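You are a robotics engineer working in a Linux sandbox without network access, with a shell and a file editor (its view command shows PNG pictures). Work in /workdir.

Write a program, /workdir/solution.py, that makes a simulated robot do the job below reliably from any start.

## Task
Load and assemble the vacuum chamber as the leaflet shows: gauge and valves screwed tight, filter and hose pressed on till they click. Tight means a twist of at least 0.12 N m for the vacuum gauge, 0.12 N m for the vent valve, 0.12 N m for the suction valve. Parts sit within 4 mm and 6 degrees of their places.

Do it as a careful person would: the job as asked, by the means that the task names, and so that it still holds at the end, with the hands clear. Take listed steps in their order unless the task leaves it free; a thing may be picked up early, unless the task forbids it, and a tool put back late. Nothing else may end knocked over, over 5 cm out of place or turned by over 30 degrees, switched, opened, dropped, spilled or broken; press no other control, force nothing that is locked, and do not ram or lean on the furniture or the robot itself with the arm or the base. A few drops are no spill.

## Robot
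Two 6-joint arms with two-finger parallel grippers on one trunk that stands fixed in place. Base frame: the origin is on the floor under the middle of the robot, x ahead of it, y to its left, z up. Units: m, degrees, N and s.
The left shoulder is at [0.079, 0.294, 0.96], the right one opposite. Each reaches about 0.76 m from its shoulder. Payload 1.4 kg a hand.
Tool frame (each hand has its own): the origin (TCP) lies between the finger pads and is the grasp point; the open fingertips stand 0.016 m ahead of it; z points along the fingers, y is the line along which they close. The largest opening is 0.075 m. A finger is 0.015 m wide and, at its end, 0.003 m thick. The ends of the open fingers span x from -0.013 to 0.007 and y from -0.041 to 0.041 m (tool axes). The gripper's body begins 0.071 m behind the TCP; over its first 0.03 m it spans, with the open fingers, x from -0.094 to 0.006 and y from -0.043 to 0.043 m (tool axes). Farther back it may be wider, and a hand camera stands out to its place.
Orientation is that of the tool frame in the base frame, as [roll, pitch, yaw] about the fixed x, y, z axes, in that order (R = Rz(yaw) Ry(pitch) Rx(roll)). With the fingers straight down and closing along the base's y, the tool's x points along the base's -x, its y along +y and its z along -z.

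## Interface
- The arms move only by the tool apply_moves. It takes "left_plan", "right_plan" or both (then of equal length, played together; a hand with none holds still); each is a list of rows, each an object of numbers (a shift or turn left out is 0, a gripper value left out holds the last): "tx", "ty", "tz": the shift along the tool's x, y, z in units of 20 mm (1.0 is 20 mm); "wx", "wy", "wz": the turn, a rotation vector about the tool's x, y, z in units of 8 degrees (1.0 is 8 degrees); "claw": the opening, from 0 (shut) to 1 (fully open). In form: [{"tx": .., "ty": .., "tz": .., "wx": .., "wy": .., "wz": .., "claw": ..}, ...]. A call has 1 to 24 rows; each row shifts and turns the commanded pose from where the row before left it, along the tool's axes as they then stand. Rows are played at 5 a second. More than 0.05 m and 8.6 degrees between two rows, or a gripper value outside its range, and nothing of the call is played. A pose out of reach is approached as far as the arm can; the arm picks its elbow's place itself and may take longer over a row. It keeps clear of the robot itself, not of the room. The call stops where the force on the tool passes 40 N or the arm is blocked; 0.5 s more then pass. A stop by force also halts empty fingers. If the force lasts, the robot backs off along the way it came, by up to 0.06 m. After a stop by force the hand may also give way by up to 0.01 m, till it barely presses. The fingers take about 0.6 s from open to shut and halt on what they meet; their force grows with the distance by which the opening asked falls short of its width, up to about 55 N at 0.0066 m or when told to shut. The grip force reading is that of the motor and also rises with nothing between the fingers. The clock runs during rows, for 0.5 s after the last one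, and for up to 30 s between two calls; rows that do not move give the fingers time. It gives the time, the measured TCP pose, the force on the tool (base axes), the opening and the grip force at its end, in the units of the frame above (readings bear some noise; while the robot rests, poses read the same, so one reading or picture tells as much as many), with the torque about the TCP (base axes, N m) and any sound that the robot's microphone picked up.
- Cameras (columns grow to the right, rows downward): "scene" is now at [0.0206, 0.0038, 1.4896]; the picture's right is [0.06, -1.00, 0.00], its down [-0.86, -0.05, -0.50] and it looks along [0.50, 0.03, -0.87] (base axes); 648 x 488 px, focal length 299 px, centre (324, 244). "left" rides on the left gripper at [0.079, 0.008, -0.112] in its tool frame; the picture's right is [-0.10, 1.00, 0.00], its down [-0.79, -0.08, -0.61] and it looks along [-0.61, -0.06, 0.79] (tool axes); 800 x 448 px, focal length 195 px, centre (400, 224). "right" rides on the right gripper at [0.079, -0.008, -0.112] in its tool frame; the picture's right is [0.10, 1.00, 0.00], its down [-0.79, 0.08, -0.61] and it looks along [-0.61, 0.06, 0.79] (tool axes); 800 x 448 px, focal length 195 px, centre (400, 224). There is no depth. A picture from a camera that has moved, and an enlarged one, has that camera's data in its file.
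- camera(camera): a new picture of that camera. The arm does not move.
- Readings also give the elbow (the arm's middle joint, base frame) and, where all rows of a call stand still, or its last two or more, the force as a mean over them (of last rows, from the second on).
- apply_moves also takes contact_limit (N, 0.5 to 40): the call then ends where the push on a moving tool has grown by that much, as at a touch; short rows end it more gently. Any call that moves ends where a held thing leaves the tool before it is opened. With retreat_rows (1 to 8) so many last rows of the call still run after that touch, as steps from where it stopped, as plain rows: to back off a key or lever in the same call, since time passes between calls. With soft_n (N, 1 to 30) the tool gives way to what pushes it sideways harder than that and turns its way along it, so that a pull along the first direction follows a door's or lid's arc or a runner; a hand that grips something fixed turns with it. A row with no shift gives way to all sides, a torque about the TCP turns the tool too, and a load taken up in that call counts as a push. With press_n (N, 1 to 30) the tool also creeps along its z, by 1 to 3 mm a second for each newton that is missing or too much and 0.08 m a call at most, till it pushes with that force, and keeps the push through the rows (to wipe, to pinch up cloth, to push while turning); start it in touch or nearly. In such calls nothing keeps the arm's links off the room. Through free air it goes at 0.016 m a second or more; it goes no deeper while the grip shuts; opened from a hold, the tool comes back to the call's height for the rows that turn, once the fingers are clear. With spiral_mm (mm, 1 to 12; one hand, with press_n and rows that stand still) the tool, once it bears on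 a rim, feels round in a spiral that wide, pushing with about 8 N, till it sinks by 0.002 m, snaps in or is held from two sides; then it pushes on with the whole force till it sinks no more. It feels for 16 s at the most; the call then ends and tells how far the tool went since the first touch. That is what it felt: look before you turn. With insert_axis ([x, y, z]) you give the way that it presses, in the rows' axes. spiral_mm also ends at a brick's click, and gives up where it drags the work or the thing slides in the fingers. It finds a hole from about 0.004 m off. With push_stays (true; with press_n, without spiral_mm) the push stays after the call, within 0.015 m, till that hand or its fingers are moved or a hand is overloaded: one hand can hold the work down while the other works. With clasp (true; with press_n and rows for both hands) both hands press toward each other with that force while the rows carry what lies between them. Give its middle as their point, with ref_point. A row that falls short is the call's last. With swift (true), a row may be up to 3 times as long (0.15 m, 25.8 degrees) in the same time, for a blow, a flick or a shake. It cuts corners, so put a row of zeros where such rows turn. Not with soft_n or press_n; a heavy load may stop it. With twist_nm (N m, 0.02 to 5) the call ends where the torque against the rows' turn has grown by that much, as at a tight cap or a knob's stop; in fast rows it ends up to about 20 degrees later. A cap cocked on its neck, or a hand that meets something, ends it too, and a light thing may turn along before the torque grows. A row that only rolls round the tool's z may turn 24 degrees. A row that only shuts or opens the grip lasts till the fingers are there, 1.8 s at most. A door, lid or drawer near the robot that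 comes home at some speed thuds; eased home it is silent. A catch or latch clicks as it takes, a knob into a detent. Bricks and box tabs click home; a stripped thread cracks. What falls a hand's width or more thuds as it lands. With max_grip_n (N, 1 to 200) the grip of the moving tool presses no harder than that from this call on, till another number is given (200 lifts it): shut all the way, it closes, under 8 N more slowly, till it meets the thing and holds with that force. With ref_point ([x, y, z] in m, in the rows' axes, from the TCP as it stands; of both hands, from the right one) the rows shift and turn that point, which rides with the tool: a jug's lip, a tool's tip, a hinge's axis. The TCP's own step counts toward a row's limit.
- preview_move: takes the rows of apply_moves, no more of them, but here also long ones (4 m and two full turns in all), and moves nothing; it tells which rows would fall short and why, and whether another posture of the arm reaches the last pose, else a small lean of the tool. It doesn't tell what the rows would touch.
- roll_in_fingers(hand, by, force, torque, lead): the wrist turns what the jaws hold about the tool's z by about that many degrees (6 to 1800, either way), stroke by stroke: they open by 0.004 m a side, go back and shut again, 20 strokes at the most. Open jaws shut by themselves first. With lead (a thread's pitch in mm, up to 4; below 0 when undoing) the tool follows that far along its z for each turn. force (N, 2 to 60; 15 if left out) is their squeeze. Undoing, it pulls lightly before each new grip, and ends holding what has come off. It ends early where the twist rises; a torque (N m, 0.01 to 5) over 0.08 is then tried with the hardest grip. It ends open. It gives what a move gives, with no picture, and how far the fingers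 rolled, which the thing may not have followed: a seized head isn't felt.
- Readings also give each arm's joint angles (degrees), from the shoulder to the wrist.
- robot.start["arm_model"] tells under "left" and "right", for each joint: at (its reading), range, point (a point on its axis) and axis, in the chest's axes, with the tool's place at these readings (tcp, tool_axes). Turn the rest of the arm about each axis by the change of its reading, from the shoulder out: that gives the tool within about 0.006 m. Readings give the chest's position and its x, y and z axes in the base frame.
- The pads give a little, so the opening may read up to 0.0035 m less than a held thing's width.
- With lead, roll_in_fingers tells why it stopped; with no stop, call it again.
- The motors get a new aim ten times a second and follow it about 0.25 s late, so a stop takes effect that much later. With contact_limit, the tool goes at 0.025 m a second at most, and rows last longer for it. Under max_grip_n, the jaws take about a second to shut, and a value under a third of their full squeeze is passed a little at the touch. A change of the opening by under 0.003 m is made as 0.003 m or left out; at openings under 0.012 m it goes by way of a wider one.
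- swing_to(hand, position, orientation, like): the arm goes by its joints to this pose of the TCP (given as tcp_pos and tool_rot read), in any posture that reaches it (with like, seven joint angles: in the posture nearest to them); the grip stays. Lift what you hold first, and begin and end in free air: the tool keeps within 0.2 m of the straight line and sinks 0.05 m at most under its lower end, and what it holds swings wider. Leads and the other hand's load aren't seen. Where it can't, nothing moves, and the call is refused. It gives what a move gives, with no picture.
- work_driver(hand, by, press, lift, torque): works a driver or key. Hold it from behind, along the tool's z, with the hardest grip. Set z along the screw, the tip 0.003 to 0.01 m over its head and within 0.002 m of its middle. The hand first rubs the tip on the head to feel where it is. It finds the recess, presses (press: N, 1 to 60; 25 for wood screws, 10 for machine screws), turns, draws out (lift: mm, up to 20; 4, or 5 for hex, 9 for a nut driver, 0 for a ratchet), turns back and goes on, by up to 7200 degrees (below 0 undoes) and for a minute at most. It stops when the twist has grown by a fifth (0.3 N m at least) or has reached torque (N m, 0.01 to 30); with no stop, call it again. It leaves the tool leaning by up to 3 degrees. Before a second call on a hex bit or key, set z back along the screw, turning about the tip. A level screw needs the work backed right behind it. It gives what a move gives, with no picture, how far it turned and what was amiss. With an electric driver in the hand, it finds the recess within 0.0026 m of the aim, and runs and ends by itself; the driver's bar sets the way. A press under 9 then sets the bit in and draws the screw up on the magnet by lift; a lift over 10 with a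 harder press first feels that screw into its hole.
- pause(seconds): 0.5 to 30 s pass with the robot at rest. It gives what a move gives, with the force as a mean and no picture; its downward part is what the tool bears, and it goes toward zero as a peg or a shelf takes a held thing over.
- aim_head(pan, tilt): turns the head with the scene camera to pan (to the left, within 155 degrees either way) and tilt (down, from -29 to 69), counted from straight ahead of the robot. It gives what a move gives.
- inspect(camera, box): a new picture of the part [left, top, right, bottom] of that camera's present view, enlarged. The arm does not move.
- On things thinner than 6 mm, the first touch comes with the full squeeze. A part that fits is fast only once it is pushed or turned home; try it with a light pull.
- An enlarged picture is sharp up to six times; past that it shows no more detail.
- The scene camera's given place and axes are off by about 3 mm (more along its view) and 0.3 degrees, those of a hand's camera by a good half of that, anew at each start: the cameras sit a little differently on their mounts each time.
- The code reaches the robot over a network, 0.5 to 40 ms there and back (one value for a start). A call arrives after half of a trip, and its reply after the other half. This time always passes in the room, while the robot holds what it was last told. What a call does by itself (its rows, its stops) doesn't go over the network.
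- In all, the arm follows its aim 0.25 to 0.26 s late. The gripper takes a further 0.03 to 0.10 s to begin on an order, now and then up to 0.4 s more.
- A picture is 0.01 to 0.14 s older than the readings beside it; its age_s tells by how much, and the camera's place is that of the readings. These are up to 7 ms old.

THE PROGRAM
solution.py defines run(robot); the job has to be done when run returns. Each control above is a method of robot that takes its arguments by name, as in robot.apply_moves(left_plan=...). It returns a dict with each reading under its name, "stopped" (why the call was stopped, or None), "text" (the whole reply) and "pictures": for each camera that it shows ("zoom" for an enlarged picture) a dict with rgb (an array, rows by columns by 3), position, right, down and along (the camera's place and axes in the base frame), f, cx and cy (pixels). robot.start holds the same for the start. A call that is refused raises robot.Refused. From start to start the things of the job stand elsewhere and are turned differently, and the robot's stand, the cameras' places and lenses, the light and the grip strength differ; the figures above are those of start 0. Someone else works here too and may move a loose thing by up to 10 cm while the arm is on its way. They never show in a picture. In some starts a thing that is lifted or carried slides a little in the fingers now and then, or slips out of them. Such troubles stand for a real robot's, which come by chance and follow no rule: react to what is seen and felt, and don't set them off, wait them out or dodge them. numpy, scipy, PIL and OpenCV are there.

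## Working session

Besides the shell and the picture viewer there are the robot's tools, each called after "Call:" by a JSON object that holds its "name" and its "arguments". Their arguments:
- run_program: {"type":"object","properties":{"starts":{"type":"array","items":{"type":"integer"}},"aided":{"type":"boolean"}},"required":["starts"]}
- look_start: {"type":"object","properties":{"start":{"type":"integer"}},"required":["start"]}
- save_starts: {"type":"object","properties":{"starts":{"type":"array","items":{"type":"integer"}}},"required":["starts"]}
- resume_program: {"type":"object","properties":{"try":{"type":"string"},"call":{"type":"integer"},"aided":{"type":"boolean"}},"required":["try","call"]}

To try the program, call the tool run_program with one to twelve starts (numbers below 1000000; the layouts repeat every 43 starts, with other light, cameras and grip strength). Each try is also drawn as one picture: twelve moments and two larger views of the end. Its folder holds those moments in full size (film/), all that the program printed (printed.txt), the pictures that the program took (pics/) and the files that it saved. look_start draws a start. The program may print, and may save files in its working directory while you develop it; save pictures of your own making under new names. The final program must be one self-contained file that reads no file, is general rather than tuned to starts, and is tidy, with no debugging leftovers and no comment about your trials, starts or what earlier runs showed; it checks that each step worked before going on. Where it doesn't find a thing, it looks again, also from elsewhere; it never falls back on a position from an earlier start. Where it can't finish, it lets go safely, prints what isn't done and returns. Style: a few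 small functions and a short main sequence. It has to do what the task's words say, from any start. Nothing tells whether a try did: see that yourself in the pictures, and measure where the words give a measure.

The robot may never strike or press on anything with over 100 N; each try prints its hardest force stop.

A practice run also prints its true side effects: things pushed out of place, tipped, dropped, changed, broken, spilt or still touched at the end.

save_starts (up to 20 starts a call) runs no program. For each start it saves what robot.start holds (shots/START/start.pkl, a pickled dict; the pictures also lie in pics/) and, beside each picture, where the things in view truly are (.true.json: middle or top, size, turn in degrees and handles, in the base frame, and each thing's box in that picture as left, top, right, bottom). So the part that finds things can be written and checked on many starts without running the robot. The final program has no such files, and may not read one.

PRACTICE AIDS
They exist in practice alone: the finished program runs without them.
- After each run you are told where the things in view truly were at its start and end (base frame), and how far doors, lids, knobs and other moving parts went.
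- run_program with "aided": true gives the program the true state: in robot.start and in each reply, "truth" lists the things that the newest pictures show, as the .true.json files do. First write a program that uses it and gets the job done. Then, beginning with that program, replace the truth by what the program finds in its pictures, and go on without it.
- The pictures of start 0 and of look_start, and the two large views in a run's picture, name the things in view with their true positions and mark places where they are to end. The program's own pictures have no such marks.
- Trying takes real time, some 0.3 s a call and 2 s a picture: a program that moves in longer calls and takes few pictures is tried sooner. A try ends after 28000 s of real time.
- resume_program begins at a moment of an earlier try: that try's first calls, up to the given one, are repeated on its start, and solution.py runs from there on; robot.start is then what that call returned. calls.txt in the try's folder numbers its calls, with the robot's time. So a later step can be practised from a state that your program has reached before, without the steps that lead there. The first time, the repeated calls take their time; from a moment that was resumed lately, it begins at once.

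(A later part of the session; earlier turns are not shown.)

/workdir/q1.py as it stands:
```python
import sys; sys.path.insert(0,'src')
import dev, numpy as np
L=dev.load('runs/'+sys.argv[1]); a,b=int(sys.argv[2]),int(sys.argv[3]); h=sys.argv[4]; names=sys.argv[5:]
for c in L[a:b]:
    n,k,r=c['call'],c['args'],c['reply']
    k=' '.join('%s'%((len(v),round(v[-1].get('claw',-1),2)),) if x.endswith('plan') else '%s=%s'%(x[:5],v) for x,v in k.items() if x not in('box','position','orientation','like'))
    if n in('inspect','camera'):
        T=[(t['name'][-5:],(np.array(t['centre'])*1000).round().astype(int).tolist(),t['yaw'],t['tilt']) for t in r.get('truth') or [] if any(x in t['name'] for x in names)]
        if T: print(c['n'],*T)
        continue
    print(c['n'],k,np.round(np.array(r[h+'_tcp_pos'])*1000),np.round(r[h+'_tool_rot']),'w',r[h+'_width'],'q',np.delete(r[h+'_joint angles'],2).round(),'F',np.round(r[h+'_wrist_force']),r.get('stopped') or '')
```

```bash
cd /workdir && cat src/g_plan.py
```

```text
# ---------------------------------------------------------------- the workplace, and ways through it

HOVER = 0.04
PARKED = np.array([65, 0, 100, 65, 90, 0.0])


class Bench:
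    """The robot, and what it knows of its workplace."""

    def __init__(self, robot):
        self.robot, self.hose, self.spots, self.area, self.misses = robot, Cloud([]), [], None, []
        self.arms = [Arm(robot, hand) for hand in SIDE]
        self.parts = {part.name: part for part in kit()}
        self.table = Body(frame(p=TABLE * UP), [box('grey', (150, 1000), (-900, 900), (-100, 0))])
        self.trunk = Body(np.eye(4), [box('grey', (-300, 171), (-425, 425), (850, 900)), box('black', (-100, 50), (-60, 60), (900, 1500))])

    def known(self, *without):
        return [part for part in self.parts.values() if part.T is not None and part not in without]

    def obstacles(self, *without):
        return [body for body in (self.trunk, self.table, self.hose, *self.known()) if body not in without]

    def blockers(self, *without):
        return [*self.known(*without), *(body for arm in self.arms for body in arm.bodies())]

    def chamber(self):
        """The pot and what has been put in and on it."""
        return [part for part in self.known() if part.base or part.name == 'pot']

    def shift_chamber(self, shift):
        for part in self.chamber():
            part.T = shifted(part.T, shift)


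def clearance(points, radii, obstacles, least=0.04):
    """The least gap between these balls and the obstacles, if it is under least."""
    radii = np.broadcast_to(radii, len(points))
    for body in obstacles:
        away = points - body.middle
        near = np.einsum('ij,ij->i', away, away) < (body.radius + least + radii) ** 2
        if near.any():
            least = min(least, (body.distance(points[near]) - radii[near]).min())
    return least


def arm_balls(arm, q, T, opening):
    """Balls that stand for the forearm, the wrist and the hand; the fingertips may come nearer to things than the rest."""
    joints, points = chain(arm.hand, q)[1], gripper(round(opening * 1000))[1]
    links = np.vstack([np.linspace(joints[2], joints[3], 7), np.linspace(joints[3], joints[4], 3)])
    radii = np.interp(points[:, 2], [-0.1, -0.04, 0.01], [0.008, 0.003, -0.002])
    return np.vstack([links, carry(T, points)]), np.r_[np.full(len(links), LINK_RADIUS), radii]


def strain(arm, T, height=0.03):
    """How near the arm comes to its limits at the pose T and that high over it; infinite if it can't get there."""
    if T[2, 2] > -0.3 or T[2, 0] < -0.8 or abs(T[2, 1]) > 0.3 or joint_room(q := arm.posture(T)) < 3:
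        return np.inf
    over = arm.posture(shifted(T, height * UP))
    room = min(joint_room(q), joint_room(over))
    return np.inf if room < 3 or q[2] < 31 else max(0, 1 - room / 15) + max(0, 0.7 - over[2] / 60) + (angle(T[:3, 2], -UP) / 70) ** 2 + 2 * abs(T[2, 1])


def crowding(arm, T, opening, obstacles, room=-90):
    """How near the arm comes to things at the pose T; infinite if it would touch them, or a joint has less room. A hand with a load is judged mildly."""
    q = arm.posture(T)
    free = 0 if joint_room(q) < room else clearance(*arm_balls(arm, q, T, opening), obstacles, 0.008)
    return np.inf if free < (0.0005 if arm.load else 0.0025) else 1 - free / 0.008


def touches(arm, T, opening, obstacles, depth=0.0):
    """Whether the pose T is out of reach, or takes the arm deeper than that into a thing."""
    return joint_room(q := arm.posture(T)) < -2 or clearance(*arm_balls(arm, q, T, opening), obstacles, 0) < -depth


class Grasp:
    """A way to hold a part: the tool's pose in the part's frame, and how wide the fingers come and go."""

    def __init__(self, arm, part, pose, width, opening, cost):
        self.arm, self.part, self.pose, self.width, self.opening, self.cost = arm, part, pose, width, opening, cost


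def pinches(part):
    """Poses of the tool in the part's frame, each with the width that it pinches and a cost. Dear are those across its ends, and those that show the coupler end on."""
    level = bearing(part.T[2, :3]) if abs(part.axis[2]) < 0.98 else 0
    for spin in range(0, 360, 15):
        around = spun(np.eye(4), level + spin)
        for pitch, (k, (out, height, width)) in product(LEVEL if part.level else ANY_PITCH, enumerate(part.holds)):
            end_on = part.spare is not None and -55 < pitch < -15
            yield around @ tool_down([0, out / 1000, height / 1000], 0, pitch), width, 0.2 * k + 0.6 * end_on
        for roll in () if part.level else (90, -90):
            yield spun(around @ tool_down(part.pivot[2] * UP, 0, 90), roll), 2000 * part.pivot[2], 0.5


def meets_peg(holder, T, opening):
    """Whether fingers that shut at the pose T might get a peg of the holder as well."""
    tops = np.zeros((0, 3)) if holder.T is None else carry(inv(T) @ holder.T, PEGS)
    return (np.abs(tops + [0.002, 0, 0]) < [0.016, opening / 2 + 0.008, 0.018]).all(1).any()


def grasps(bench, part, *without):
    """The ways to take a part as it lies, the best first; those that a hand is close to already are preferred."""
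    found, obstacles, resting = [], bench.obstacles(part, *without), part.resting
    floor = carry(resting, part.corners)[:, 2].min()
    for (deep, width, worse), arm in product(pinches(part), bench.arms):
        T = resting @ deep
        effort = worse + strain(arm, T) + 0.5 * (not hovers(arm, T)) + missed_before(bench, T) if T[2, 2] < -0.55 else np.inf
        for back, extra in product((0, 4, 7, 9, 10.5, 12), (24, 13, 7)) if effort < np.inf else ():
            pose, opening = deep @ at(0, 0, -back), min(width + extra, 75) / 1000
            if carry(resting @ pose, FINGERTIP)[:, 2].min() < floor + 0.0007 or part.pinched(pose, width):
                continue
            cost = effort + back / 10 + 8 / extra + crowding(arm, resting @ pose, opening, obstacles)
            if cost < np.inf and clearance(*arm_balls(arm, arm.posture(T), part.T @ pose, opening), [part]) > 0.002:
                found.append(Grasp(arm, part, pose, width / 1000, opening, cost + 2 * meets_peg(bench.parts['holder'], resting @ pose, opening)))
                break
    return sorted(found, key=lambda grasp: grasp.cost)


def snatches(bench, part, point, on_hose):
    """Rough grasps that get this point, on the part or on its hose, between the fingertips; the best first."""
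    found, obstacles, course = [], bench.obstacles(part, bench.hose), bench.hose.course(point) if on_hose else np.zeros(3)
    for yaw, pitch, roll, arm in product(range(0, 360, 10), range(-40, 51, 10), (0, 11, -11), bench.arms):
        T = tool_down(point, yaw, pitch) @ frame(turn([1, 0, 0], roll))
        T = shifted(T, T[:3, 2] * (TABLE + 0.001 + abs(roll) / 4000 - carry(T, FINGERTIP)[:, 2].min()) / T[2, 2])
        askew = abs(T[:3, 1] @ course)
        if askew < 0.55 and (cost := strain(arm, T) + abs(pitch) / 60 + askew) < np.inf and crowding(arm, T, 0.032, obstacles) < np.inf:
            opening = next((o for o in (0.032, 0.042, 0.054, 0.068, 0.075) if crowding(arm, T, o, [part, bench.hose]) < 0.5), None)
            if opening and (cost := cost + 40 * opening + crowding(arm, T, opening, obstacles) + missed_before(bench, T)) < np.inf:
                found.append(Grasp(arm, part, inv(part.T) @ T, opening - 0.009, opening, cost))
    return sorted(found, key=lambda grasp: grasp.cost)[:40]


def missed_before(bench, T):
    """A cost for being like the grasps that have missed."""
    return sum(np.interp(length(T[:3, 3] - miss[:3, 3]), [0.005, 0.03], [3, 0]) * (T[:3, 1] @ miss[:3, 1]) ** 8 for miss in bench.misses)


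def hovers(arm, T):
    """Whether the tool is over the pose T."""
    return gap(arm.tool, T)[1] < 16 and length(flat(arm.tool[:3, 3] - T[:3, 3])) < 0.035


def way_back(T):
    """The way by which fingers at the pose T come out from under the hose."""
    return unit(-T[:3, 2] * [1, 1, 0.4])


def best_move(bench, options, goals):
    """The grasp and the goal (one of these poses of the part, each with a cost) that go best together, or None."""
    best, least, goals = None, np.inf, sorted(goals, key=lambda pair: pair[1])
    ups = np.reshape([goal[2, :3] for goal, _ in goals], (-1, 3))
    for grasp in options:
        obstacles, leans = bench.obstacles(grasp.part), ups @ grasp.pose[:3, :3]
        for k in np.flatnonzero((np.abs(leans[:, 1]) < 0.2) & (leans[:, 2] < -0.3)):
            goal, cost = goals[k][0], grasp.cost + goals[k][1]
            if cost < least and (cost := cost + strain(grasp.arm, goal @ grasp.pose, grasp.part.hover[0])) < least:
                cost += crowding(grasp.arm, goal @ grasp.pose, grasp.width + 0.009, obstacles)
                if cost < least and goal[0, 3] < 0.4:
                    cost += min(2, 2 * crowding(grasp.arm, shifted(goal @ grasp.pose, 0.1 * UP), grasp.width, [bench.trunk]))
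                if cost < least and grasp.part.swivel and goal[2, 3] > TABLE + 0.08:
                    after = yawed(goal, -grasp.part.swivel) @ grasp.pose
                    after = shifted(after, 0.035 * way_back(after)) if grasp.part.spare else after
                    cost += min(1.5, crowding(grasp.arm, after, grasp.width, obstacles, 3) / 2)
                best, least = ((grasp, goal), cost) if cost < least else (best, least)
    return best


def free_spots(bench, part, near):
    """Spots on the bench with room for the part, each with a cost that grows with its distance from a point. The hose stays on its side of the pot."""
    spots, divide = [], bench.parts['pot'].p[1]
    side = np.sign((bench.hose.points[:, 1] - divide).sum()) * (part.spare is not None)
    for spot in [flat(part.p) + TABLE * UP] * part.level + list(bench.spots):
        room = clearance(carry(frame(p=spot), part.skin), 0, bench.obstacles(part, bench.table), 0.06)
        if room > (0.006 if part.level else 0.03) and side * (spot[1] - divide) > -0.03 and all(length(spot - other) > 0.05 for other, _ in spots):
            spots.append((spot, 30 * (0.06 - room) + 3 * length(spot - near)))
    return spots


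def stopovers(bench, part, goals):
    """Poses on the bench, each with a cost, from which a part is easier to bring to one of the goals."""
    obstacles, pump, (_, height, width), poses = bench.obstacles(part), bench.parts['pump'], part.holds[0], []

    def effort(arm, point, yaw, pitch):
        T = tool_down(point, yaw, pitch)
        return min(20, (cost := strain(arm, T)) + (cost < np.inf and crowding(arm, T, (width + 15) / 1000, obstacles)))

    last = {(arm, pitch): min(effort(arm, goals[0][0][:3, 3] + height / 1000 * UP, yaw, pitch) for yaw in range(0, 360, 15))
            for arm in bench.arms for pitch in (25, -50)}
    for spot, cost in free_spots(bench, part, goals[0][0][:3, 3]):
        standing = min(last[arm, 25] + effort(arm, spot + height / 1000 * UP, bearing(spot - shoulder(arm.hand)), 25) for arm in bench.arms)
        for spin in range(0, 360, 15):
            T = frame(turn(UP, spin), spot)
            poses.append((T, cost + standing + (min(gap(T, goal)[1] for goal, _ in goals) / 40 if len(goals) < 3 else 0)))
        for yaw in () if part.level else range(0, 360, 20):
            lying = min(last[arm, -50] + effort(arm, spot + 0.016 * UP, yaw, 40) + abs(wrap(yaw - bearing(spot - shoulder(arm.hand)))) / 90 for arm in bench.arms)
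            for tilt, spin in product(range(part.rests[0], 107, 12), (75, 90, 105, 255, 270, 285) if part.spare else range(0, 360, 15)):
                T = lying_at(part, spot, turn(UP, yaw + 180) @ turn([0, 1, 0], tilt) @ turn(UP, spin))
                bend = angle(T[:3, 0], pump.p - spot) if part.spare and pump.T is not None else 0
                poses.append((T, cost + lying + tilt / 10 + (bend / 75) ** 2))
    return poses


def lying_at(part, spot, R):
    return frame(R, flat(spot - R @ part.pivot) + (TABLE + 0.002 - (part.corners @ R[2]).min()) * UP)


def by_stopover(bench, part, options, goals):
    """The best move to a stopover; if possible to one from which a goal is reached in one more."""
    def without(T):
        """The poses unlike T; those that only stand or lie like it are made dearer."""
        return [(other, cost + 0.4 * (abs(other[2, 2] - T[2, 2]) < 0.5)) for other, cost in poses
                if length(other[:3, 3] - T[:3, 3]) > 0.04 or other[:3, 2] @ T[:3, 2] < 0.7 or (part.level and other[:3, 0] @ T[:3, 0] < 0.9)]

    poses, first, here = stopovers(bench, part, goals), None, part.T
    poses = without(here)
    for _ in range(7):
        if (move := best_move(bench, options[:60], poses)) is None:
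            break
        first, T = first or move, move[1]
        settled = T[:3, :3] if T[2, 2] > 0.9 else turn(np.cross(UP, T[:3, 2]), part.rests[0] - angle(T[:3, 2], UP)) @ T[:3, :3]
        part.T = lying_at(part, carry(T, part.pivot), settled)
        onward, part.T = best_move(bench, [grasp for grasp in grasps(bench, part) if grasp.cost < 3.3], goals), here
        if onward:
            return move
        poses = without(T)
    return first


def best_stroke(bench, part, axis):
    """The arm that takes a fitting farthest clockwise round this point in one go, its tool's first pose, and the turn."""
    obstacles, (_, height, width), best = bench.obstacles(part), part.holds[0], (0, None, [])
    for arm, pitch in product(bench.arms, range(0, 56, 5)):
        front, run = bearing(axis - shoulder(arm.hand)), []
        for yaw in range(130, -131, -5):
            T = tool_down(axis + height / 1000 * UP, front + yaw, pitch)
            free = joint_room(q := arm.posture(T)) > 5 and q[2] > 38 and crowding(arm, T, (width + 20) / 1000, obstacles) < 0.3
            run = run + [T] if free else []
            worth = min(5 * len(run), 185) - 1.5 * pitch + 90
            if len(run) > 6 and worth > best[0]:
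                best = worth, arm, run
    if not best[1]:
        raise Trouble(f'no arm can turn the {part.name}')
    _, arm, run = best
    return arm, run[max(0, len(run) - 37) // 2], min(180, 5 * len(run) - 5)


def lifted(arm, T, height, lean):
    """A posture with the tool at that height, drawn in and leaning out (by no more than lean) as far as that needs."""
    outward = unit(flat(T[:3, 3] - shoulder(arm.hand)))
    for k in range(25):
        R = turn(np.cross(outward, UP), min(2.5 * k, lean)) @ T[:3, :3]
        q = arm.posture(frame(R, flat(T[:3, 3]) + height * UP - outward * k * (0.006 if lean < 90 else 0.002)))
        if joint_room(q) > 1.5:
            return q


def route(arm, stations, lean):
    """Postures, a row apart, on the way through these; a load leans by no more than so many degrees."""
    path = []
    for a, b in zip(stations, stations[1:]):
        distance, degrees = gap(arm.pose(a), arm.pose(b))
        n = int(max(distance / 0.036, degrees / 7.5, np.abs(b - a).max() / 7.5)) + 1
        path += list(np.linspace(a, b, n + 1)[1:])
    for k, T in enumerate(map(arm.pose, path[:-1]) if lean < 90 else ()):
        if (over := angle(axis := (T @ arm.held)[:3, 2], UP) - lean) > 0:
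            path[k] = arm.posture(frame(turn(np.cross(axis, UP), over) @ T[:3, :3], T[:3, 3]))
    return path if min(map(joint_room, path)) > min(0.5, joint_room(stations[0]) - 1) else None


def way_free(arm, q, opening, obstacles):
    T = arm.pose(q)
    points, radii = arm_balls(arm, q, T, opening)
    if arm.load:
        points, radii = np.vstack([points, carry(T @ arm.held, arm.load.skin)]), np.r_[radii, np.zeros(len(arm.load.skin))]
    return clearance(points, radii, obstacles)


def travel(bench, arm, goal, opening=None):
    """Takes the tool to the goal, over whatever stands in the way."""
    start, end = arm.posture(arm.tool), arm.posture(goal)
    if start is None or joint_room(end) < 0.5:
        raise Trouble(f'a pose is out of the {arm.hand} arm\'s reach')
    obstacles, wide = bench.obstacles(arm.load), max(arm.width, opening or 0)
    ends = [(arm.pose(q)[:3, 3], way_free(arm, q, wide, obstacles)) for q in (start, end)]
    best, shortfall = None, np.inf
    leans, top = (5, 15, 28) if arm.load and arm.load.level else [90], max(p[2] for p, _ in ends)
    for lean, ahead, rise in product(leans, (0, 0.29), (None, 0, 0.03, 0.06, 0.09, 0.12, 0.16, 0.2)):
        over = [lifted(arm, shifted(T, [max(0, ahead - T[0, 3]), 0, 0]), top + rise, lean) for T in (arm.tool, goal) if rise is not None]
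        path = None if any(q is None for q in over) else route(arm, [start, *over, end], lean)
        if path:
            needs = [min(0.03, *(free + 0.25 * length(arm.pose(q)[:3, 3] - p) - 0.004 for p, free in ends)) for q in path]
            lack = max(need - way_free(arm, q, wide, obstacles) for q, need in zip(path, needs))
            best, shortfall = (path, lack) if lack < shortfall else (best, shortfall)
        if shortfall <= 0:
            break
    if shortfall > 0.024:
        raise Trouble(f'the {arm.hand} arm finds no free way')
    arm.lag = np.zeros(6)
    stopped = arm.play([chain(arm.hand, q)[0] for q in best + best[-1:] * 2], opening)
    if stopped:
        raise Trouble(f'the {arm.hand} arm was stopped: {stopped}')


def park(bench, *arms):
    for arm in arms or bench.arms:
        goal = arm.pose(PARKED * [SIDE[arm.hand], 1, 1, 1, 1, 1])
        if gap(arm.tool, goal)[0] > 0.03:
            travel(bench, arm, goal)
```

```bash
cd /workdir && cat src/f_arm.py src/e_parts.py; cat hooks.py x5.py
```

```text
# ---------------------------------------------------------------- the arms

FINGER = [[(6, 0, 16), (6, 3, 16), (-8, 0, 16), (-8, 3, 16), (6, 0, -40), (6, 17, -40), (-67, 0, -40), (-67, 17, -40)],
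          [(6, 0, -40), (6, 17, -40), (-67, 0, -40), (-67, 17, -40), (-96, 0, -53), (-96, 22, -53),
           (6, 0, -64), (6, 24, -64), (-96, 0, -64), (-96, 24, -64)]]
FINGERTIP = np.array([(6, 0, 16), (-8, 0, 16)]) / 1000
PALM = [box('black', (-94, 6), (-45, 45), (-101, -60)), box('black', (-78, -10), (-34, 34), (-170, -101)),
        box('black', (58, 98), (-26, 26), (-140, -96)), box('black', (-10, 70), (-18, 18), (-155, -125))]
LINK_RADIUS = 0.045
SAG = np.array([0, 0, 2.0, 4.8, 5.3, 0])
FRICTION = np.array([0.2, 0.72, 0.5, 0.35, 0.35, 0.28])
WIGGLE = np.array([1, 1, -1, 1, 1, 1])
STIFFNESS = np.array([55, 50, 50, 11, 7, 7])
HOME = np.array([0, 30, 80, 70, 90, 0.0])
ERROR_SPREAD = np.r_[0.6, 0.6, 0.6, 4, 4, 4, [0.005] * 3, np.diag(spread(0.25, 0.25, 1.5, 2))]


@lru_cache(None)
def gripper(opening):
    """Solids of the hand at this opening (mm), and points on them."""
    fingers = [Solid('black', (np.array(piece) + [0, opening / 2, 0]) * [1, side, 1] / 1000) for side in (1, -1) for piece in FINGER]
    spacings = [0.006, 0.012, 0.006, 0.012] + [0.018] * len(PALM)
    return fingers + PALM, np.vstack([solid.skin(s) for solid, s in zip(fingers + PALM, spacings)])


def sag(hand, q):
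    """Degrees by which the hand's weight bends each joint."""
    return SAG * leverage(hand, q, (-0.03, 0, -0.11))


class Arm:
    """One arm. Its poses are true ones: the readings, corrected by the errors that its camera has shown."""

    def __init__(self, robot, hand):
        self.robot, self.hand, self.load, self.held, self.clicks = robot, hand, None, None, 0
        self.note(robot.start)
        self.aim, self.lag = self.read, np.zeros(6)
        self.wide = Picture.of(robot.start['pictures'][hand])
        self.mount = inv(self.read) @ self.wide.camera.T
        self.set_errors(np.zeros(15))

    def note(self, reply):
        get = lambda name: reply[f'{self.hand}_{name}']
        self.read = frame(Rotation.from_euler('xyz', get('tool_rot'), degrees=True).as_matrix(), get('tcp_pos'))
        self.q = mirrored(self.hand, np.delete(get('joint angles'), 2))
        self.width, self.reply = get('width'), reply
        self.clicks += bool(re.search('heard:.*(snap|click)', reply['text']))

    def set_errors(self, errors):
        """Offsets of the six joints, a shift of the whole arm, and a twist of the camera on its mount."""
        self.errors, self.offsets = errors, errors[:6]
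        self.shift = errors[6:9] + (chain(self.hand, HOME)[0] - chain(self.hand, HOME + errors[:6])[0])[:3, 3]
        self.eye = self.mount @ frame(rot(errors[9:12]), errors[12:])

    def pose(self, q):
        return shifted(chain(self.hand, q + self.offsets + sag(self.hand, q))[0], self.shift)

    def posture(self, T):
        """The joint readings that put the tool truly at T, or None."""
        q = solve_arm(self.hand, shifted(T, -self.shift))
        return None if q is None else q - self.offsets - sag(self.hand, q)

    def corrected(self, q, read):
        return self.pose(q) @ inv(chain(self.hand, q)[0]) @ read

    @property
    def tool(self):
        return self.corrected(self.q, self.read)

    def bodies(self):
        """The hand and the links, as they block a camera's view."""
        joints = chain(self.hand, self.q)[1]
        links = [Body(frame(align(UP, b - a), a), [Round('white', (-40, 1000 * length(b - a) + 30), 1000 * LINK_RADIUS)])
                 for a, b in zip(joints[1:4], joints[2:5])]
        return [Body(self.tool, gripper(round(self.width * 1000))[0]), *links]

    def look(self, points=None):
        """A picture of the hand's camera, enlarged on these points if any are given."""
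        self.wide.camera.T = self.tool @ self.eye
        if points is None:
            picture = Picture.of(self.robot.camera(camera=self.hand)['pictures'][self.hand])
        else:
            picture = Picture.of(self.robot.inspect(camera=self.hand, box=self.wide.box_around(points))['pictures']['zoom'])
        picture.camera = Body(self.wide.camera.T)
        return picture

    def play(self, aims, opening=None, **options):
        """Takes the aim through these poses (as they are read), and the fingers to an opening in the last rows; tells why it was stopped, if it was."""
        poses = between([self.aim, *aims], 0.045, 8.3)
        claw = {} if opening is None else {'claw': float(np.clip(opening / 0.075, 0, 1))}
        for k in range(0, len(poses) - 1, 24):
            part = poses[k:k + 25]
            moves = [inv(a) @ b for a, b in zip(part, part[1:])]
            values = [np.r_[m[:3, 3] / 0.02, np.degrees(rotvec(m[:3, :3])) / 8].round(5).tolist() for m in moves]
            rows = [dict(zip(('tx', 'ty', 'tz', 'wx', 'wy', 'wz'), v), **(claw if n >= len(poses) - 6 else {})) for n, v in enumerate(values, k)]
            self.note(self.robot.apply_moves(**{self.hand + '_plan': rows}, **options))
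            stopped = self.reply['stopped'] or ('out of reach' if 'out of reach' in self.reply['text'] else None)
            if stopped:
                return self.recover(stopped)
            self.aim = part[-1]

    def recover(self, stopped):
        """Makes the pose at which the arm was stopped its aim."""
        position, orientation, joints = ([float(x) for x in self.reply[f'{self.hand}_{name}']] for name in ('tcp_pos', 'tool_rot', 'joint angles'))
        self.aim = self.read
        with suppress(self.robot.Refused):
            self.note(self.robot.swing_to(hand=self.hand, position=position, orientation=orientation, like=joints))
        if 'left the tool' in stopped and self.load:
            lost, self.load = self.load, None
            raise Trouble(f'the {lost.name} has slipped out of the fingers')
        return stopped

    def aim_for(self, q, drive=0.0, press=0.0):
        """The aim that brings the joints to q against their friction, driven this way, and bears down with press (N)."""
        give = np.degrees(press * leverage(self.hand, q) / STIFFNESS)
        return chain(self.hand, np.clip(q + self.lag + drive * FRICTION + give, *JOINT_RANGE.T))[0]

    def aims_along(self, poses, press=0.0):
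        postures = [self.posture(T) for T in poses]
        if any(q is None for q in postures) or min(map(joint_room, postures)) < min(0, joint_room(postures[0])) - 2:
            raise Trouble(f'a pose is out of the {self.hand} arm\'s reach')
        steps = np.diff(postures, axis=0)
        return [self.aim_for(q, np.tanh(20 * step / (np.abs(step).max() + 1e-6)), press) for q, step in zip(postures[1:], steps)]

    def line(self, goal, step=0.015, press=0.0, **options):
        """Goes straight to the true pose goal."""
        return self.play(self.aims_along(between([self.tool, goal], step, 7), press), **options)

    def raised(self, T, height, way=UP):
        """The pose T raised by that height, or by as much of it as the arm can."""
        return next((top for top in (shifted(T, share * height * way) for share in (1, 0.8, 0.6, 0.4, 0.2)) if joint_room(self.posture(top)) > 1), T)

    def rise(self, height):
        return self.line(self.raised(self.tool, height), 0.01)

    def learn_lag(self, goal, share):
        if (reached := self.posture(self.tool)) is not None:
            self.lag = np.clip(self.lag + share * (self.posture(goal) - reached), -5, 5)

    def nudge_to(self, goal):
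        """Makes good a small miss."""
        for _ in range(3):
            if gap(self.tool, goal)[0] > 0.0015:
                self.line(goal, 0.002)
                self.learn_lag(goal, 0.5)

    def creep(self, goal, tolerance=0.001, point=(0, 0, 0)):
        """Comes down onto the goal again and again, learning the joints' lag, till this point of the tool is in its place."""
        top = self.raised(goal, 0.015)
        for k in range(6):
            down = self.aims_along(between([top, goal], 0.003, 7))
            wiggle = [self.aim_for(self.posture(top), size * (-1) ** n * WIGGLE) for n, size in enumerate(np.linspace(3, 0.6, 8))]
            if self.play([self.aim_for(self.posture(top)), *wiggle, *down]):
                raise Trouble(f'the {self.hand} hand was stopped')
            miss = carry(self.tool, point) - carry(goal, point)
            if length(miss * [1, 1, 0.4]) < tolerance * (1 + 0.15 * k):
                return
            self.learn_lag(goal, 0.6 if k else 1)

    def relax(self):
        self.play([self.aim_for(self.q)])

    def grip(self, opening, squeeze=200):
        self.play([self.aim] * 2, opening, max_grip_n=squeeze)
# ---------------------------------------------------------------- the parts (measures in millimetres, z up from the foot)

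TABLE = 0.74
PORTS = {'black': (0, 56, 3.6), 'blue': (-48.5, -28, 5.3), 'red': (48.5, -28, 4.3)}
STUDS = {'gauge': 'black', 'suction valve': 'blue', 'coupler': 'blue', 'vent valve': 'red', 'filter': 'red'}
PEGS = np.array([(x, 0, 24) for x in (-110, -46, 24, 100)]) / 1000
SIDEWAYS = frame(turn([0, 1, 0], 90))
LEVEL = range(-30, 41, 10)
ANY_PITCH = range(-180, 180, 10)
PROPPED = (25, 45, 135, 155)


class Part(Body):
    """A thing on the bench.

    marks: patches to find it by, each (colour, height, inner radius, outer radius, how far from its middle)
    holds: where to pinch it, each (distance from the axis, height, width)
    rests: the tilts at which it may lie; spins: the turns about its axis that can be told apart
    hover: the heights over its place to which it is brought, and at which it is lined up
    spare: a piece that the fingers must keep off; base: the part that it has been mounted on
    swivel: the turn to the right that helps it down onto its place; refuted: where a close look has not found it
    turned: how far it has been screwed on; clicked: whether it has been heard to go home
    score: how well it fitted the picture in which it was last seen (0 to 1); sharp: how much of its outline was last seen in the hand
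    """

    def __init__(self, name, solids, marks, holds=(), squeeze=45, rests=(0,), spins=(0,), hover=(30, 8), spare=None, swivel=35):
        super().__init__(None, solids)
        self.name, self.marks, self.holds, self.squeeze, self.hover = name, marks, holds, squeeze, np.array(hover) / 1000
        self.rests, self.spins, self.spare, self.base, self.origin = rests, spins, spare, None, None
        self.score, self.sharp, self.turned, self.clicked, self.refuted = 0, 0, 0, False, []
        self.level, self.colours = rests == (0,), sorted({solid.colour for solid in solids} - {'grey'})
        self.swivel = 0 if self.level else swivel
        self.skin = np.vstack([solid.skin(0.015) for solid in solids])

    @property
    def resting(self):
        """Its pose; if that is about on the bench, then right on it."""
        lowest = self.hull[:, 2].min()
        return shifted(self.T, UP * (TABLE - lowest if lowest < TABLE + 0.005 else 0))

    def pinched(self, pose, width):
        """Whether fingers at this pose in the part's frame would shut on the piece that has to be spared."""
        return self.spare is not None and self.spare.distance(carry(pose, gripper(round(width))[1])).min() < 0.002

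    def absorb(self, fitting):
        """Makes a fitting that is fast on this part a piece of it."""
        self.shape(self.solids + [solid.moved(inv(self.T) @ fitting.T) for solid in fitting.solids])
        fitting.T, fitting.base = None, self


def valve(name, colour, nipple):
    solids = [hexagon('brass', 0, 10.6, 20), Round(colour, (10.6, 15.5), 10.3), hexagon('brass', 15.5, 41.9, 21.15, 30, 0.95), Round('grey', (41.9, 51.6), nipple),
              Round('grey', (51.6, 54), (nipple, nipple - 1.35)), box(colour, (11.6, 14.2), (-4.2, 4.2), (17.5, 37.2))]
    return Part(name, solids, [('brass', 12, 0, 11, 12)], [(0, z, 24) for z in (30, 22, 37, 8)], rests=(91, 0, 65, 115), spins=range(0, 360, 15))


def cup(name):
    solids = [Round('grey', (1.4, 6), 18.8), Round('grey', (6, 57), (18.3, 22), (17, 20.9)), Round('grey', (57, 57.8), 23.25, 20.9),
              Round('white', (57.8, 58), 23.25, 20.9), Round('purple', (40.3, 40.4), 19.7)]
    return Part(name, solids, [('purple', 40, 0, 17, 12)], [(0, 50, 43), (0, 56, 45), (0, 61, 46), (0, 65, 46)], squeeze=10, hover=(95, 18))


def lying_cup(name):
    solids = [Round('white', (1.4, 57), (17.6, 22)), Round('grey', (57, 58), 23)]
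    return Part(name, solids, [('white', 20, 0, 17, 22)], [(0, z, 41.5) for z in (36, 28, 44)], squeeze=10, rests=(86,))


def kit():
    pot = [Round('grey', (5.5, 6), 80), Round('grey', (6, 83.8), 80, 76.9), Round('grey', (83.8, 85), (80, 78.5), 76.9)]
    carrier = [Round('green', (1.5, 3.8), 75.1), Round('green', (3.8, 65.8), 7.7), Round('green', (65.8, 68), (7.7, 6))]
    carrier += [Round('green', (3.8, 13), 22, 20.2, at(x, 0)) for x in (-42.1, 42.1)]
    gasket = [Round('red', (0, 10.5), 86.6, 82), Round('red', (10.5, 14), 86.6, 73.9), Round('red', (14, 15), 86.6, (73.9, 74.7))]
    lid = [Round('grey', (6, 17), (85.8, 85.3)), Round('black', (17, 39.5), 12), Round('black', (39.5, 41), (12, 10.8))]
    for colour, (x, y, stud) in PORTS.items():
        lid += [Round(colour, (17, 20.7), 14.8, place=at(x, y)), Round('brass', (20.7, 27.8), stud, place=at(x, y))]
    gauge = [hexagon('brass', 0, 10.6, 20), hexagon('brass', 10.6, 19.2, 16.3), Round('brass', (19.2, 30.6), 6.8), Round('black', (30.6, 46.6), 24),
             Round('black', (46.6, 48.1), (24, 22.25)), Round('white', (48.1, 48.4), 22.25)]
    air_filter = [Round('black', (0, 12.8), 8.8, bore=3.8), Round('tan', (12.8, 29.5), 8.75), Round('tan', (29.5, 33.9), (8.75, 6.1))]
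    barb = at(0, 0, 21.5) @ SIDEWAYS
    coupler = [Round('grey', (0, 13.2), 11, bore=4.8), Round('blue', (13.2, 29.5), 11), Round('blue', (29.5, 32.7), (11, 9)),
               Round('brass', (10, 17), 3.8, place=barb), Round('blue', (17, 26), 3.9, place=barb)]
    holder = [box('wood', (-135, 135), (-30, 30), (0, 15))]
    pump = [Round('blue', (-74, 18), 44, place=at(0, 0, 58) @ SIDEWAYS), box('grey', (18, 70), (-38, 38), (10, 100)),
            box('black', (-62, 74), (-45, 45), (0, 10)), box('black', (-55, 50), (-7, 7), (122, 137))]
    leaflet = [box('white', (-210, 210), (0, 4), (0, 297)).moved(frame(turn([1, 0, 0], -27)))]
    return [Part('carrier', carrier, [('green', 4, 0, 70, 15)], [(0, 57, 15.4)], squeeze=55, spins=range(0, 180, 6), hover=(105, 87)),
            Part('gasket', gasket, [('red', 12, 73, 88, 12)], [(80, 19.5, 13)], squeeze=25, hover=(50, 16)),
            Part('pump', pump, [('blue', 70, 0, 38, 60)], spins=range(0, 360, 10)),
            Part('leaflet', leaflet, [('white', 80, 0, 80, 200)], spins=range(-130, -49, 4)), cup('first cup'), cup('second cup'),
            Part('lid', lid, [('blue', 20, 6, 15, 70), ('red', 20, 6, 15, 70)], [(0, 29, 25)], squeeze=55, spins=range(0, 360, 6), hover=(45, 12)),
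            Part('pot', pot, [('edge', 85, 76, 82, 0)], [(78.5, 85, 3)], spins=(-90,)),
            Part('holder', holder, [('wood', 15, 0, 28, 130)], spins=range(0, 180, 3)),
            Part('gauge', gauge, [('white', 48, 0, 20, 14), ('brass', 15, 0, 9, 26), ('black', 20, 0, 20, 20)], [(0, 38, 48)],
                 rests=(68, 0, 180, 153), spins=range(0, 60, 15)),
            valve('suction valve', 'blue', 4.7), valve('vent valve', 'red', 3.65),
            Part('filter', air_filter, [('tan', 9, 0, 9, 10), ('black', 9, 0, 7, 16)], [(0, z, 17.6) for z in (20, 15, 25, 7)], rests=(92, 0, 65, 115),
                 hover=(37, 20)),
            Part('coupler', coupler, [('blue', 12, 0, 10, 12)], [(0, z, 22) for z in (22, 10, 6.5, 4)], rests=(90, 0), spins=range(0, 360, 15),
                 hover=(37, 20), spare=Round('blue', (10, 45), 4.5, place=barb), swivel=10)]
import sys, time, os, traceback, pickle, glob; sys.path.insert(0,'/workdir/src')
import dev
LOG=None; R=None; B=None; PICS=[]; DEPTH=[0,0]; TAKEN=[]; CASES=("inspect_part","inspect_load","inspect_chamber","sits")
def say(*a):
    global LOG
    if LOG is None: LOG=open('out.txt','a')
    print('[%d %ds]'%(R.n,R.t)+' '*DEPTH[0],*a,file=LOG,flush=True)
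def mm(v): return (np.asarray(v)*1000).round(1)
TRUE={'pot':'chamber pot','carrier':'cup carrier','first cup':'silicone cup','second cup':'silicone cup','gasket':'rim gasket','lid':'chamber lid','gauge':'vacuum gauge','filter':'air filter','coupler':'hose coupler','holder':'fittings holder'}
def true_of(part,T=None):
    L=[t for t in (T or R.truth) if t['name']==TRUE.get(part.name,part.name)]
    return min(L,key=lambda t:length(t['centre']-part.middle) if part.T is not None else 0) if L else None
def mid(p): return carry(p.T,[*p.pivot[:2],p.pivot[2]])
def err(part):
    t=true_of(part); return 'none' if not t or part.T is None else '%s tilt %.0f/%.0f'%(mm(mid(part)-t['centre']),angle(part.axis,UP),t['tilt'])
def txt(r): return ' | '.join(l for l in r['text'].split('\n') if not l.startswith(('left_','right_','chest','head','left joints','right joints','time_s')))
def pose_txt(arm,T): return '%s %s pitch %.0f yaw %.0f'%(arm.hand,mm(T[:3,3]).round(),np.degrees(np.arctan2(-T[2,0],-T[2,2])),wrap(bearing(T[:3,1])-90))
_look=Arm.look
def look(self,points=None):
    p=_look(self,points); PICS.append(p); del PICS[:-3]; TAKEN.append((cv2.imencode('.png',np.uint8(p.rgb),[16,1])[1],p.f,p.centre,p.camera.T)); return p
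Arm.look=look
def overlay(tag,parts):
    p=PICS[-1]; blockers=B.blockers(); os_=[Outline(p,b,blockers) for b in parts if b.T is not None]
    name='f%04d_%s.jpg'%(R.n,tag.replace(' ','_')); cv2.imwrite(name,dev.draw(p,os_,gain=min(2.5,110/np.median(p.rgb))),[1,75])
    return '%s %s'%(name,[round(agreement(p,b,blockers),2) for b in parts if b.T is not None])
def traced(name,after=None,quiet=False):
    f=globals()[name]
    def g(*a,**k):
        t=time.process_time(); names=[getattr(x,'name',getattr(x,'hand','')) for x in a if hasattr(x,'name') or hasattr(x,'hand')]
        if not quiet: say('>',name,*names)
        DEPTH[0]+=1; r=None; case=name in CASES and snapshot((B,a,k,R.truth)); n0=R.n; del TAKEN[:len(TAKEN)*(not DEPTH[1])]; DEPTH[1]+=bool(case)
        try:
            r=f(*a,**k); return r
        except Trouble as e: say('TROUBLE in',name,e); raise
        finally:
            DEPTH[0]-=1; DEPTH[1]-=bool(case)
            if case and not DEPTH[1]: pickle.dump((name,case,TAKEN[:],R.truth),open('case_%04d_%s.pkl'%(R.n,name),'wb'))
            if after:
                try: say('<',name,*names,after(r,*a,**k))
                except Exception as e: say('<',name,'?',repr(e)[:60])
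    globals()[name]=g
traced('inspect_part',lambda r,b,a,p:(overlay('part_'+p.name,[p]),err(p)),True)
traced('inspect_load',lambda r,b,a:(overlay('load_'+a.load.name,[a.load]),err(a.load),'w %.1f'%(1000*a.width)),True)
traced('inspect_chamber',lambda r,b,a,p,*k:(overlay('base_'+p.name,[p]+[o for o in b.chamber() if o is not p]),err(p),'yaw %.1f/%s'%(bearing(p.T[:3,0]),(true_of(p) or {}).get('yaw')),a.load and 'rel %s'%mm(carry(inv(p.T),a.load.p))),True)
def true_rel(a,lid):
    t,l=true_of(a.load),true_of(lid)
    return mm(turn(UP,-bearing(lid.T[:3,0]))@(np.array(t['centre'])-l['centre'])+[0,0,0.0205-a.load.pivot[2]]-stud_of(a.load,0)[:3,3])
traced('inspect_place',lambda r,b,a,p,*k:a.load.name in STUDS and 'foot %s true %s'%(mm(carry(inv(p.T@stud_of(a.load,0)),a.load.p)),true_rel(a,p)),True)
traced('sits',lambda r,b,a,p,base,off,*k:(r,overlay('sits_'+p.name,[p]),err(p),mm((inv(base.T@off)@p.T)[:3,3])),True)
traced('approach',lambda r,*a:'%s cost %.1f open %.0f hold %s -> %s'%(pose_txt(r[0].arm,r[0].part.T@r[0].pose),r[0].cost,1000*r[0].opening,mm(r[0].pose[:3,3]),pose_txt(r[0].arm,r[1]@r[0].pose)))
traced('survey',lambda r,b:' '.join('%s %s'%(p.name[:4],'---' if p.T is None else int(length(mm(flat(p.middle-true_of(p)['centre'])))) if true_of(p) else '?') for p in b.parts.values() if not p.base),True)
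traced('search',lambda r,b,pic,ps,*h:' '.join('%s %.2f %s'%(p.name,p.score,err(p)) for p in ps) if len(ps)==1 else '',True)
traced('calibrate',lambda r,b,a:(a.errors[:6].round(1),mm(a.errors[6:9])),True)
traced('best_draw',lambda r,*a:r and (pose_txt(r[0].arm,r[0].part.T@r[0].pose),mm(r[1])))
traced('home_in',lambda r,*a:r,True)
traced('best_stroke',lambda r,*a:(pose_txt(r[0],r[1]),r[2]),True)
traced('wind',lambda r,arm,s,sw,loose:('at %.0f +%.0f'%(0.86*1080-loose,r[0]),r[1],'w %.1f'%(1000*arm.width),' '.join(STEPS[-8:]),STEPS.clear()),True)
for n in ('pick','lay_down','line_up','draw_out','lift_hose_off','stand_on','take_hold','tighten','clear_hands','put_back','shift_aside','move_roughly','push_home','look_from','true_up','start_thread','lead_hose_away','stand_up','press_down','let_go'):
    if n in globals(): traced(n)
STEPS=[]
_swing=swing
def swing(arm,T,first,last,press=0.0,**o):
    r=_swing(arm,T,first,last,press,**o)
    if press==STEADY: STEPS.append('%.1f%s/%.2f'%(wrap(bearing(T[:3,1])-bearing(arm.tool[:3,1])-last),'!'*bool(r),arm.reply[arm.hand+'_moment'][2]))
    return r
_line=Arm.line
def line(self,goal,step=0.015,press=0.0,**o):
    r=_line(self,goal,step,press,**o)
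    if sys._getframe(1).f_code.co_name=='push_home': say('press',press,'off',mm(self.tool[:3,3]-goal[:3,3]),'deg %.1f'%gap(self.tool,goal)[1],'F',self.reply[self.hand+'_wrist_force'],'w %.1f'%(1000*self.width),r)
    return r
Arm.line=line
_note=Arm.note
def note(self,reply):
    _note(self,reply)
    odd=[l for l in reply.get('text','').split('\n') if l and not l.startswith(('left_','right_','chest','head','left joints','right joints','time_s'))]
    if R and R.n and odd: say('TEXT',' | '.join(odd)[:160])
    if R and R.t>globals().get('CAP',2000): say('CAP'); raise Stop
Arm.note=note
class Saver(pickle.Pickler):
    def persistent_id(s,o):
        if o is R: return 'robot'
        if isinstance(o,type) and globals().get(o.__name__) is o and o.__module__==Bench.__module__: return o.__name__
class Light(Saver):
    def persistent_id(s,o):
        if isinstance(o,np.ndarray) and o.ndim==3 and o.size>1e5: return 'BIG'
        return Saver.persistent_id(s,o)
BIG=None
def snapshot(x):
    import io
    f=io.BytesIO(); Light(f).dump(x); return f.getvalue()
class Loader(pickle.Unpickler):
    def persistent_load(s,n): return R if n=='robot' else globals()[n]
def save_state(tag):
    for a in B.arms: a.reply={k:v for k,v in a.reply.items() if k!='pictures'}
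    Saver(open('state_%d.pkl'%R.n,'wb')).dump((B,tag)); say('STATE',R.n,tag)
def saving(step):
    def g(bench,part):
        save_state(part.name); step(bench,part); say('DONE',part.name)
    g.__name__=step.__name__; return g
class Stop(BaseException): pass
_print=print
def print(*a,**k):
    _print(*a,**k)
    if a and isinstance(a[0],Exception):
        say('MISHAP',a[0],'/'.join(f.name for f in traceback.extract_tb(a[0].__traceback__) if f.name!='g'))
        if not isinstance(a[0],Trouble): say(traceback.format_exc())
_Bench=Bench.__init__
def _init(self,robot):
    cv2.setNumThreads(1)
    global B
    B=self; _Bench(self,robot)
Bench.__init__=_init
_do_stage=do_stage
TROUBLES=[0]
_clear=clear_hands
def clear_hands(bench):
    TROUBLES[0]+=1
    if TROUBLES[0]>globals().get('MAXT',3): raise Stop
    _clear(bench)
_attempt=attempt
def attempt(bench,step,part):
    save_state(part.name); _attempt(bench,step,part); say('FWD' if step in (bring_forward,draw_pot_off) else 'DONE',part.name,'cpu',round(time.process_time()))
_run=run
def final_truth():
    T=R.camera(camera='scene').get('truth') or []; pot=[t for t in T if t['name']=='chamber pot']
    for t in T:
        if t['name'] in TRUE.values() or 'valve' in t['name']: say('END',t['name'],mm(np.array(t['centre'])-(pot[0]['centre'] if pot else 0)),t['yaw'],t['tilt'])
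def load_state(path,call):
    global B
    import io
    f=glob.glob('/workdir/runs/%s/state_%d.pkl'%(path,call))
    if f: B,tag=Loader(open(f[0],'rb')).load()
    else: B,tag=Loader(io.BytesIO(pickle.load(open(glob.glob('/workdir/runs/%s/case_%04d_*.pkl'%(path,call+1))[0],'rb'))[1])).load()[0],None
    now=R.pause(seconds=0.5)
    for a in B.arms: a.note(now)
    class Fake: start=dict(now,pictures={h:dict(rgb=np.zeros((64,64,3)),f=1,cx=0,cy=0,right=[1,0,0],down=[0,1,0],along=[0,0,1],position=[0,0,0]) for h in SIDE})
    new=Bench.__new__(Bench); _Bench(new,Fake); B.trunk=new.trunk
    for k,v in vars(new).items(): vars(B).setdefault(k,v)
    for a,n in zip(B.arms,new.arms):
        for k,v in vars(n).items(): vars(a).setdefault(k,v)
    for n,p in new.parts.items():
        for k,v in vars(p).items():
            if k in ('holds','squeeze','hover','spare','marks','rests','spins') or k not in vars(B.parts[n]): setattr(B.parts[n],k,v)
    return B,tag
def go_on(bench,tag):
    undone=[n for _,names in STAGES for n in names]; undone=undone[undone.index(tag):]
    for step,names in STAGES:
        names=[n for n in names if n in undone]
        if names:
            if tag not in names and step in (screw_on,fit_gasket): survey(bench)
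            do_stage(bench,step,names,undone)
    park(bench)
def run(robot):
    global R
    R=dev.Log(robot); t=time.process_time()
    try:
        if 'RESUME' in globals():
            state=load_state(*RESUME); globals().get('resumed',go_on)(*state)
        else: _run(R)
    except Stop: pass
    except Exception: say(traceback.format_exc()); print(traceback.format_exc()[-500:])
    say('cpu',round(time.process_time()-t)); final_truth()
MAXT=7; CAP=2000
```

```bash
cd /workdir && python q1.py 040_start0 625 650 2>&1 | cut -c1-230; grep -n "^\[6[2-6][0-9] " runs/040_start0/out.txt | cut -c1-220 | head -40
```

```text
Traceback (most recent call last):
  File "/workdir/q1.py", line 3, in <module>
    L=dev.load('runs/'+sys.argv[1]); a,b=int(sys.argv[2]),int(sys.argv[3]); h=sys.argv[4]; names=sys.argv[5:]
                                                                              ~~~~~~~~^^^
IndexError: list index out of range
288:[620 1146s]  < wind left ('at 0 +180', False, 'w 24.9', '0.3/0.01', None)
289:[624 1153s]  < inspect_chamber left lid ('f0624_base_lid.jpg [0.6, 0.0, 0.49, 0.0, 0.0, 0.14, 0.23]', '[-1.6 -9.5 23.9] tilt 0/0', 'yaw -96.3/-96.0', None)
290:[630 1164s]  < wind left ('at 180 +180', False, 'w 24.9', '-0.2/0.09', None)
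291:[634 1172s]  < inspect_chamber left lid ('f0634_base_lid.jpg [0.63, 0.0, 0.13, 0.0, 0.0, 0.18, 0.29]', '[ -2.3 -10.2  24.3] tilt 0/0', 'yaw -95.7/-96.0', None)
292:[640 1181s]   TEXT stops so far: 1, the hardest at 40 N | stopped in row 16 (left hand): the force on the tool passed its limit at 40 N (the readings are from after the stop); the
293:[641 1181s]   TEXT stops so far: 1, the hardest at 40 N
294:[642 1182s]   TEXT stops so far: 1, the hardest at 40 N
295:[643 1183s]   TEXT stops so far: 1, the hardest at 40 N
296:[644 1184s]   TEXT stops so far: 1, the hardest at 40 N
297:[645 1185s]   TEXT stops so far: 1, the hardest at 40 N
298:[646 1185s]   TEXT stops so far: 1, the hardest at 40 N
299:[647 1186s]   TEXT stops so far: 1, the hardest at 40 N
300:[648 1187s]   TEXT stops so far: 1, the hardest at 40 N
301:[649 1188s]   TEXT stops so far: 1, the hardest at 40 N
302:[650 1188s]   TEXT stops so far: 1, the hardest at 40 N
303:[651 1189s]   TEXT stops so far: 1, the hardest at 40 N
304:[652 1190s]   TEXT stops so far: 1, the hardest at 40 N
305:[653 1191s]   TEXT stops so far: 1, the hardest at 40 N
306:[654 1191s]   TEXT stops so far: 1, the hardest at 40 N
307:[655 1192s]   TEXT stops so far: 1, the hardest at 40 N
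308:[656 1193s]   TEXT stops so far: 1, the hardest at 40 N
309:[657 1193s]   TEXT stops so far: 1, the hardest at 40 N
310:[658 1194s]   TEXT stops so far: 1, the hardest at 40 N
311:[658 1194s]  < wind left ('at 360 +178', False, 'w 24.6', '-0.9/0.06 -0.7/0.01 -0.4/0.05 -0.3/0.04 -0.3/0.08 -0.1/0.01 -0.1/0.04 -0.1/0.07', None)
312:[659 1195s]  TEXT stops so far: 1, the hardest at 40 N
313:[660 1196s]  TEXT stops so far: 1, the hardest at 40 N
314:[661 1202s]  TEXT stops so far: 1, the hardest at 40 N
315:[662 1202s]   TROUBLE in inspect_chamber the lid is not where it was
316:[662 1202s]  < inspect_chamber left lid ('f0662_base_lid.jpg [0.07, 0.0, 0.0, 0.0, 0.0, 0.3, 0.04]', '[-1.3  3.8 24.3] tilt 0/0', 'yaw -95.7/-84.0', None)
317:[662 1202s]  TROUBLE in tighten the lid is not where it was
318:[662 1202s] MISHAP the lid is not where it was do_stage/attempt/attempt/screw_on/tighten/inspect_chamber
319:[662 1202s] > clear_hands
320:[662 1202s]  > let_go left
321:[663 1203s]   TEXT stops so far: 1, the hardest at 40 N
322:[664 1204s]   TEXT stops so far: 1, the hardest at 40 N
323:[665 1206s]   TEXT stops so far: 1, the hardest at 40 N
324:[666 1211s]  TEXT stops so far: 1, the hardest at 40 N
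325:[667 1212s]  TEXT stops so far: 1, the hardest at 40 N
```

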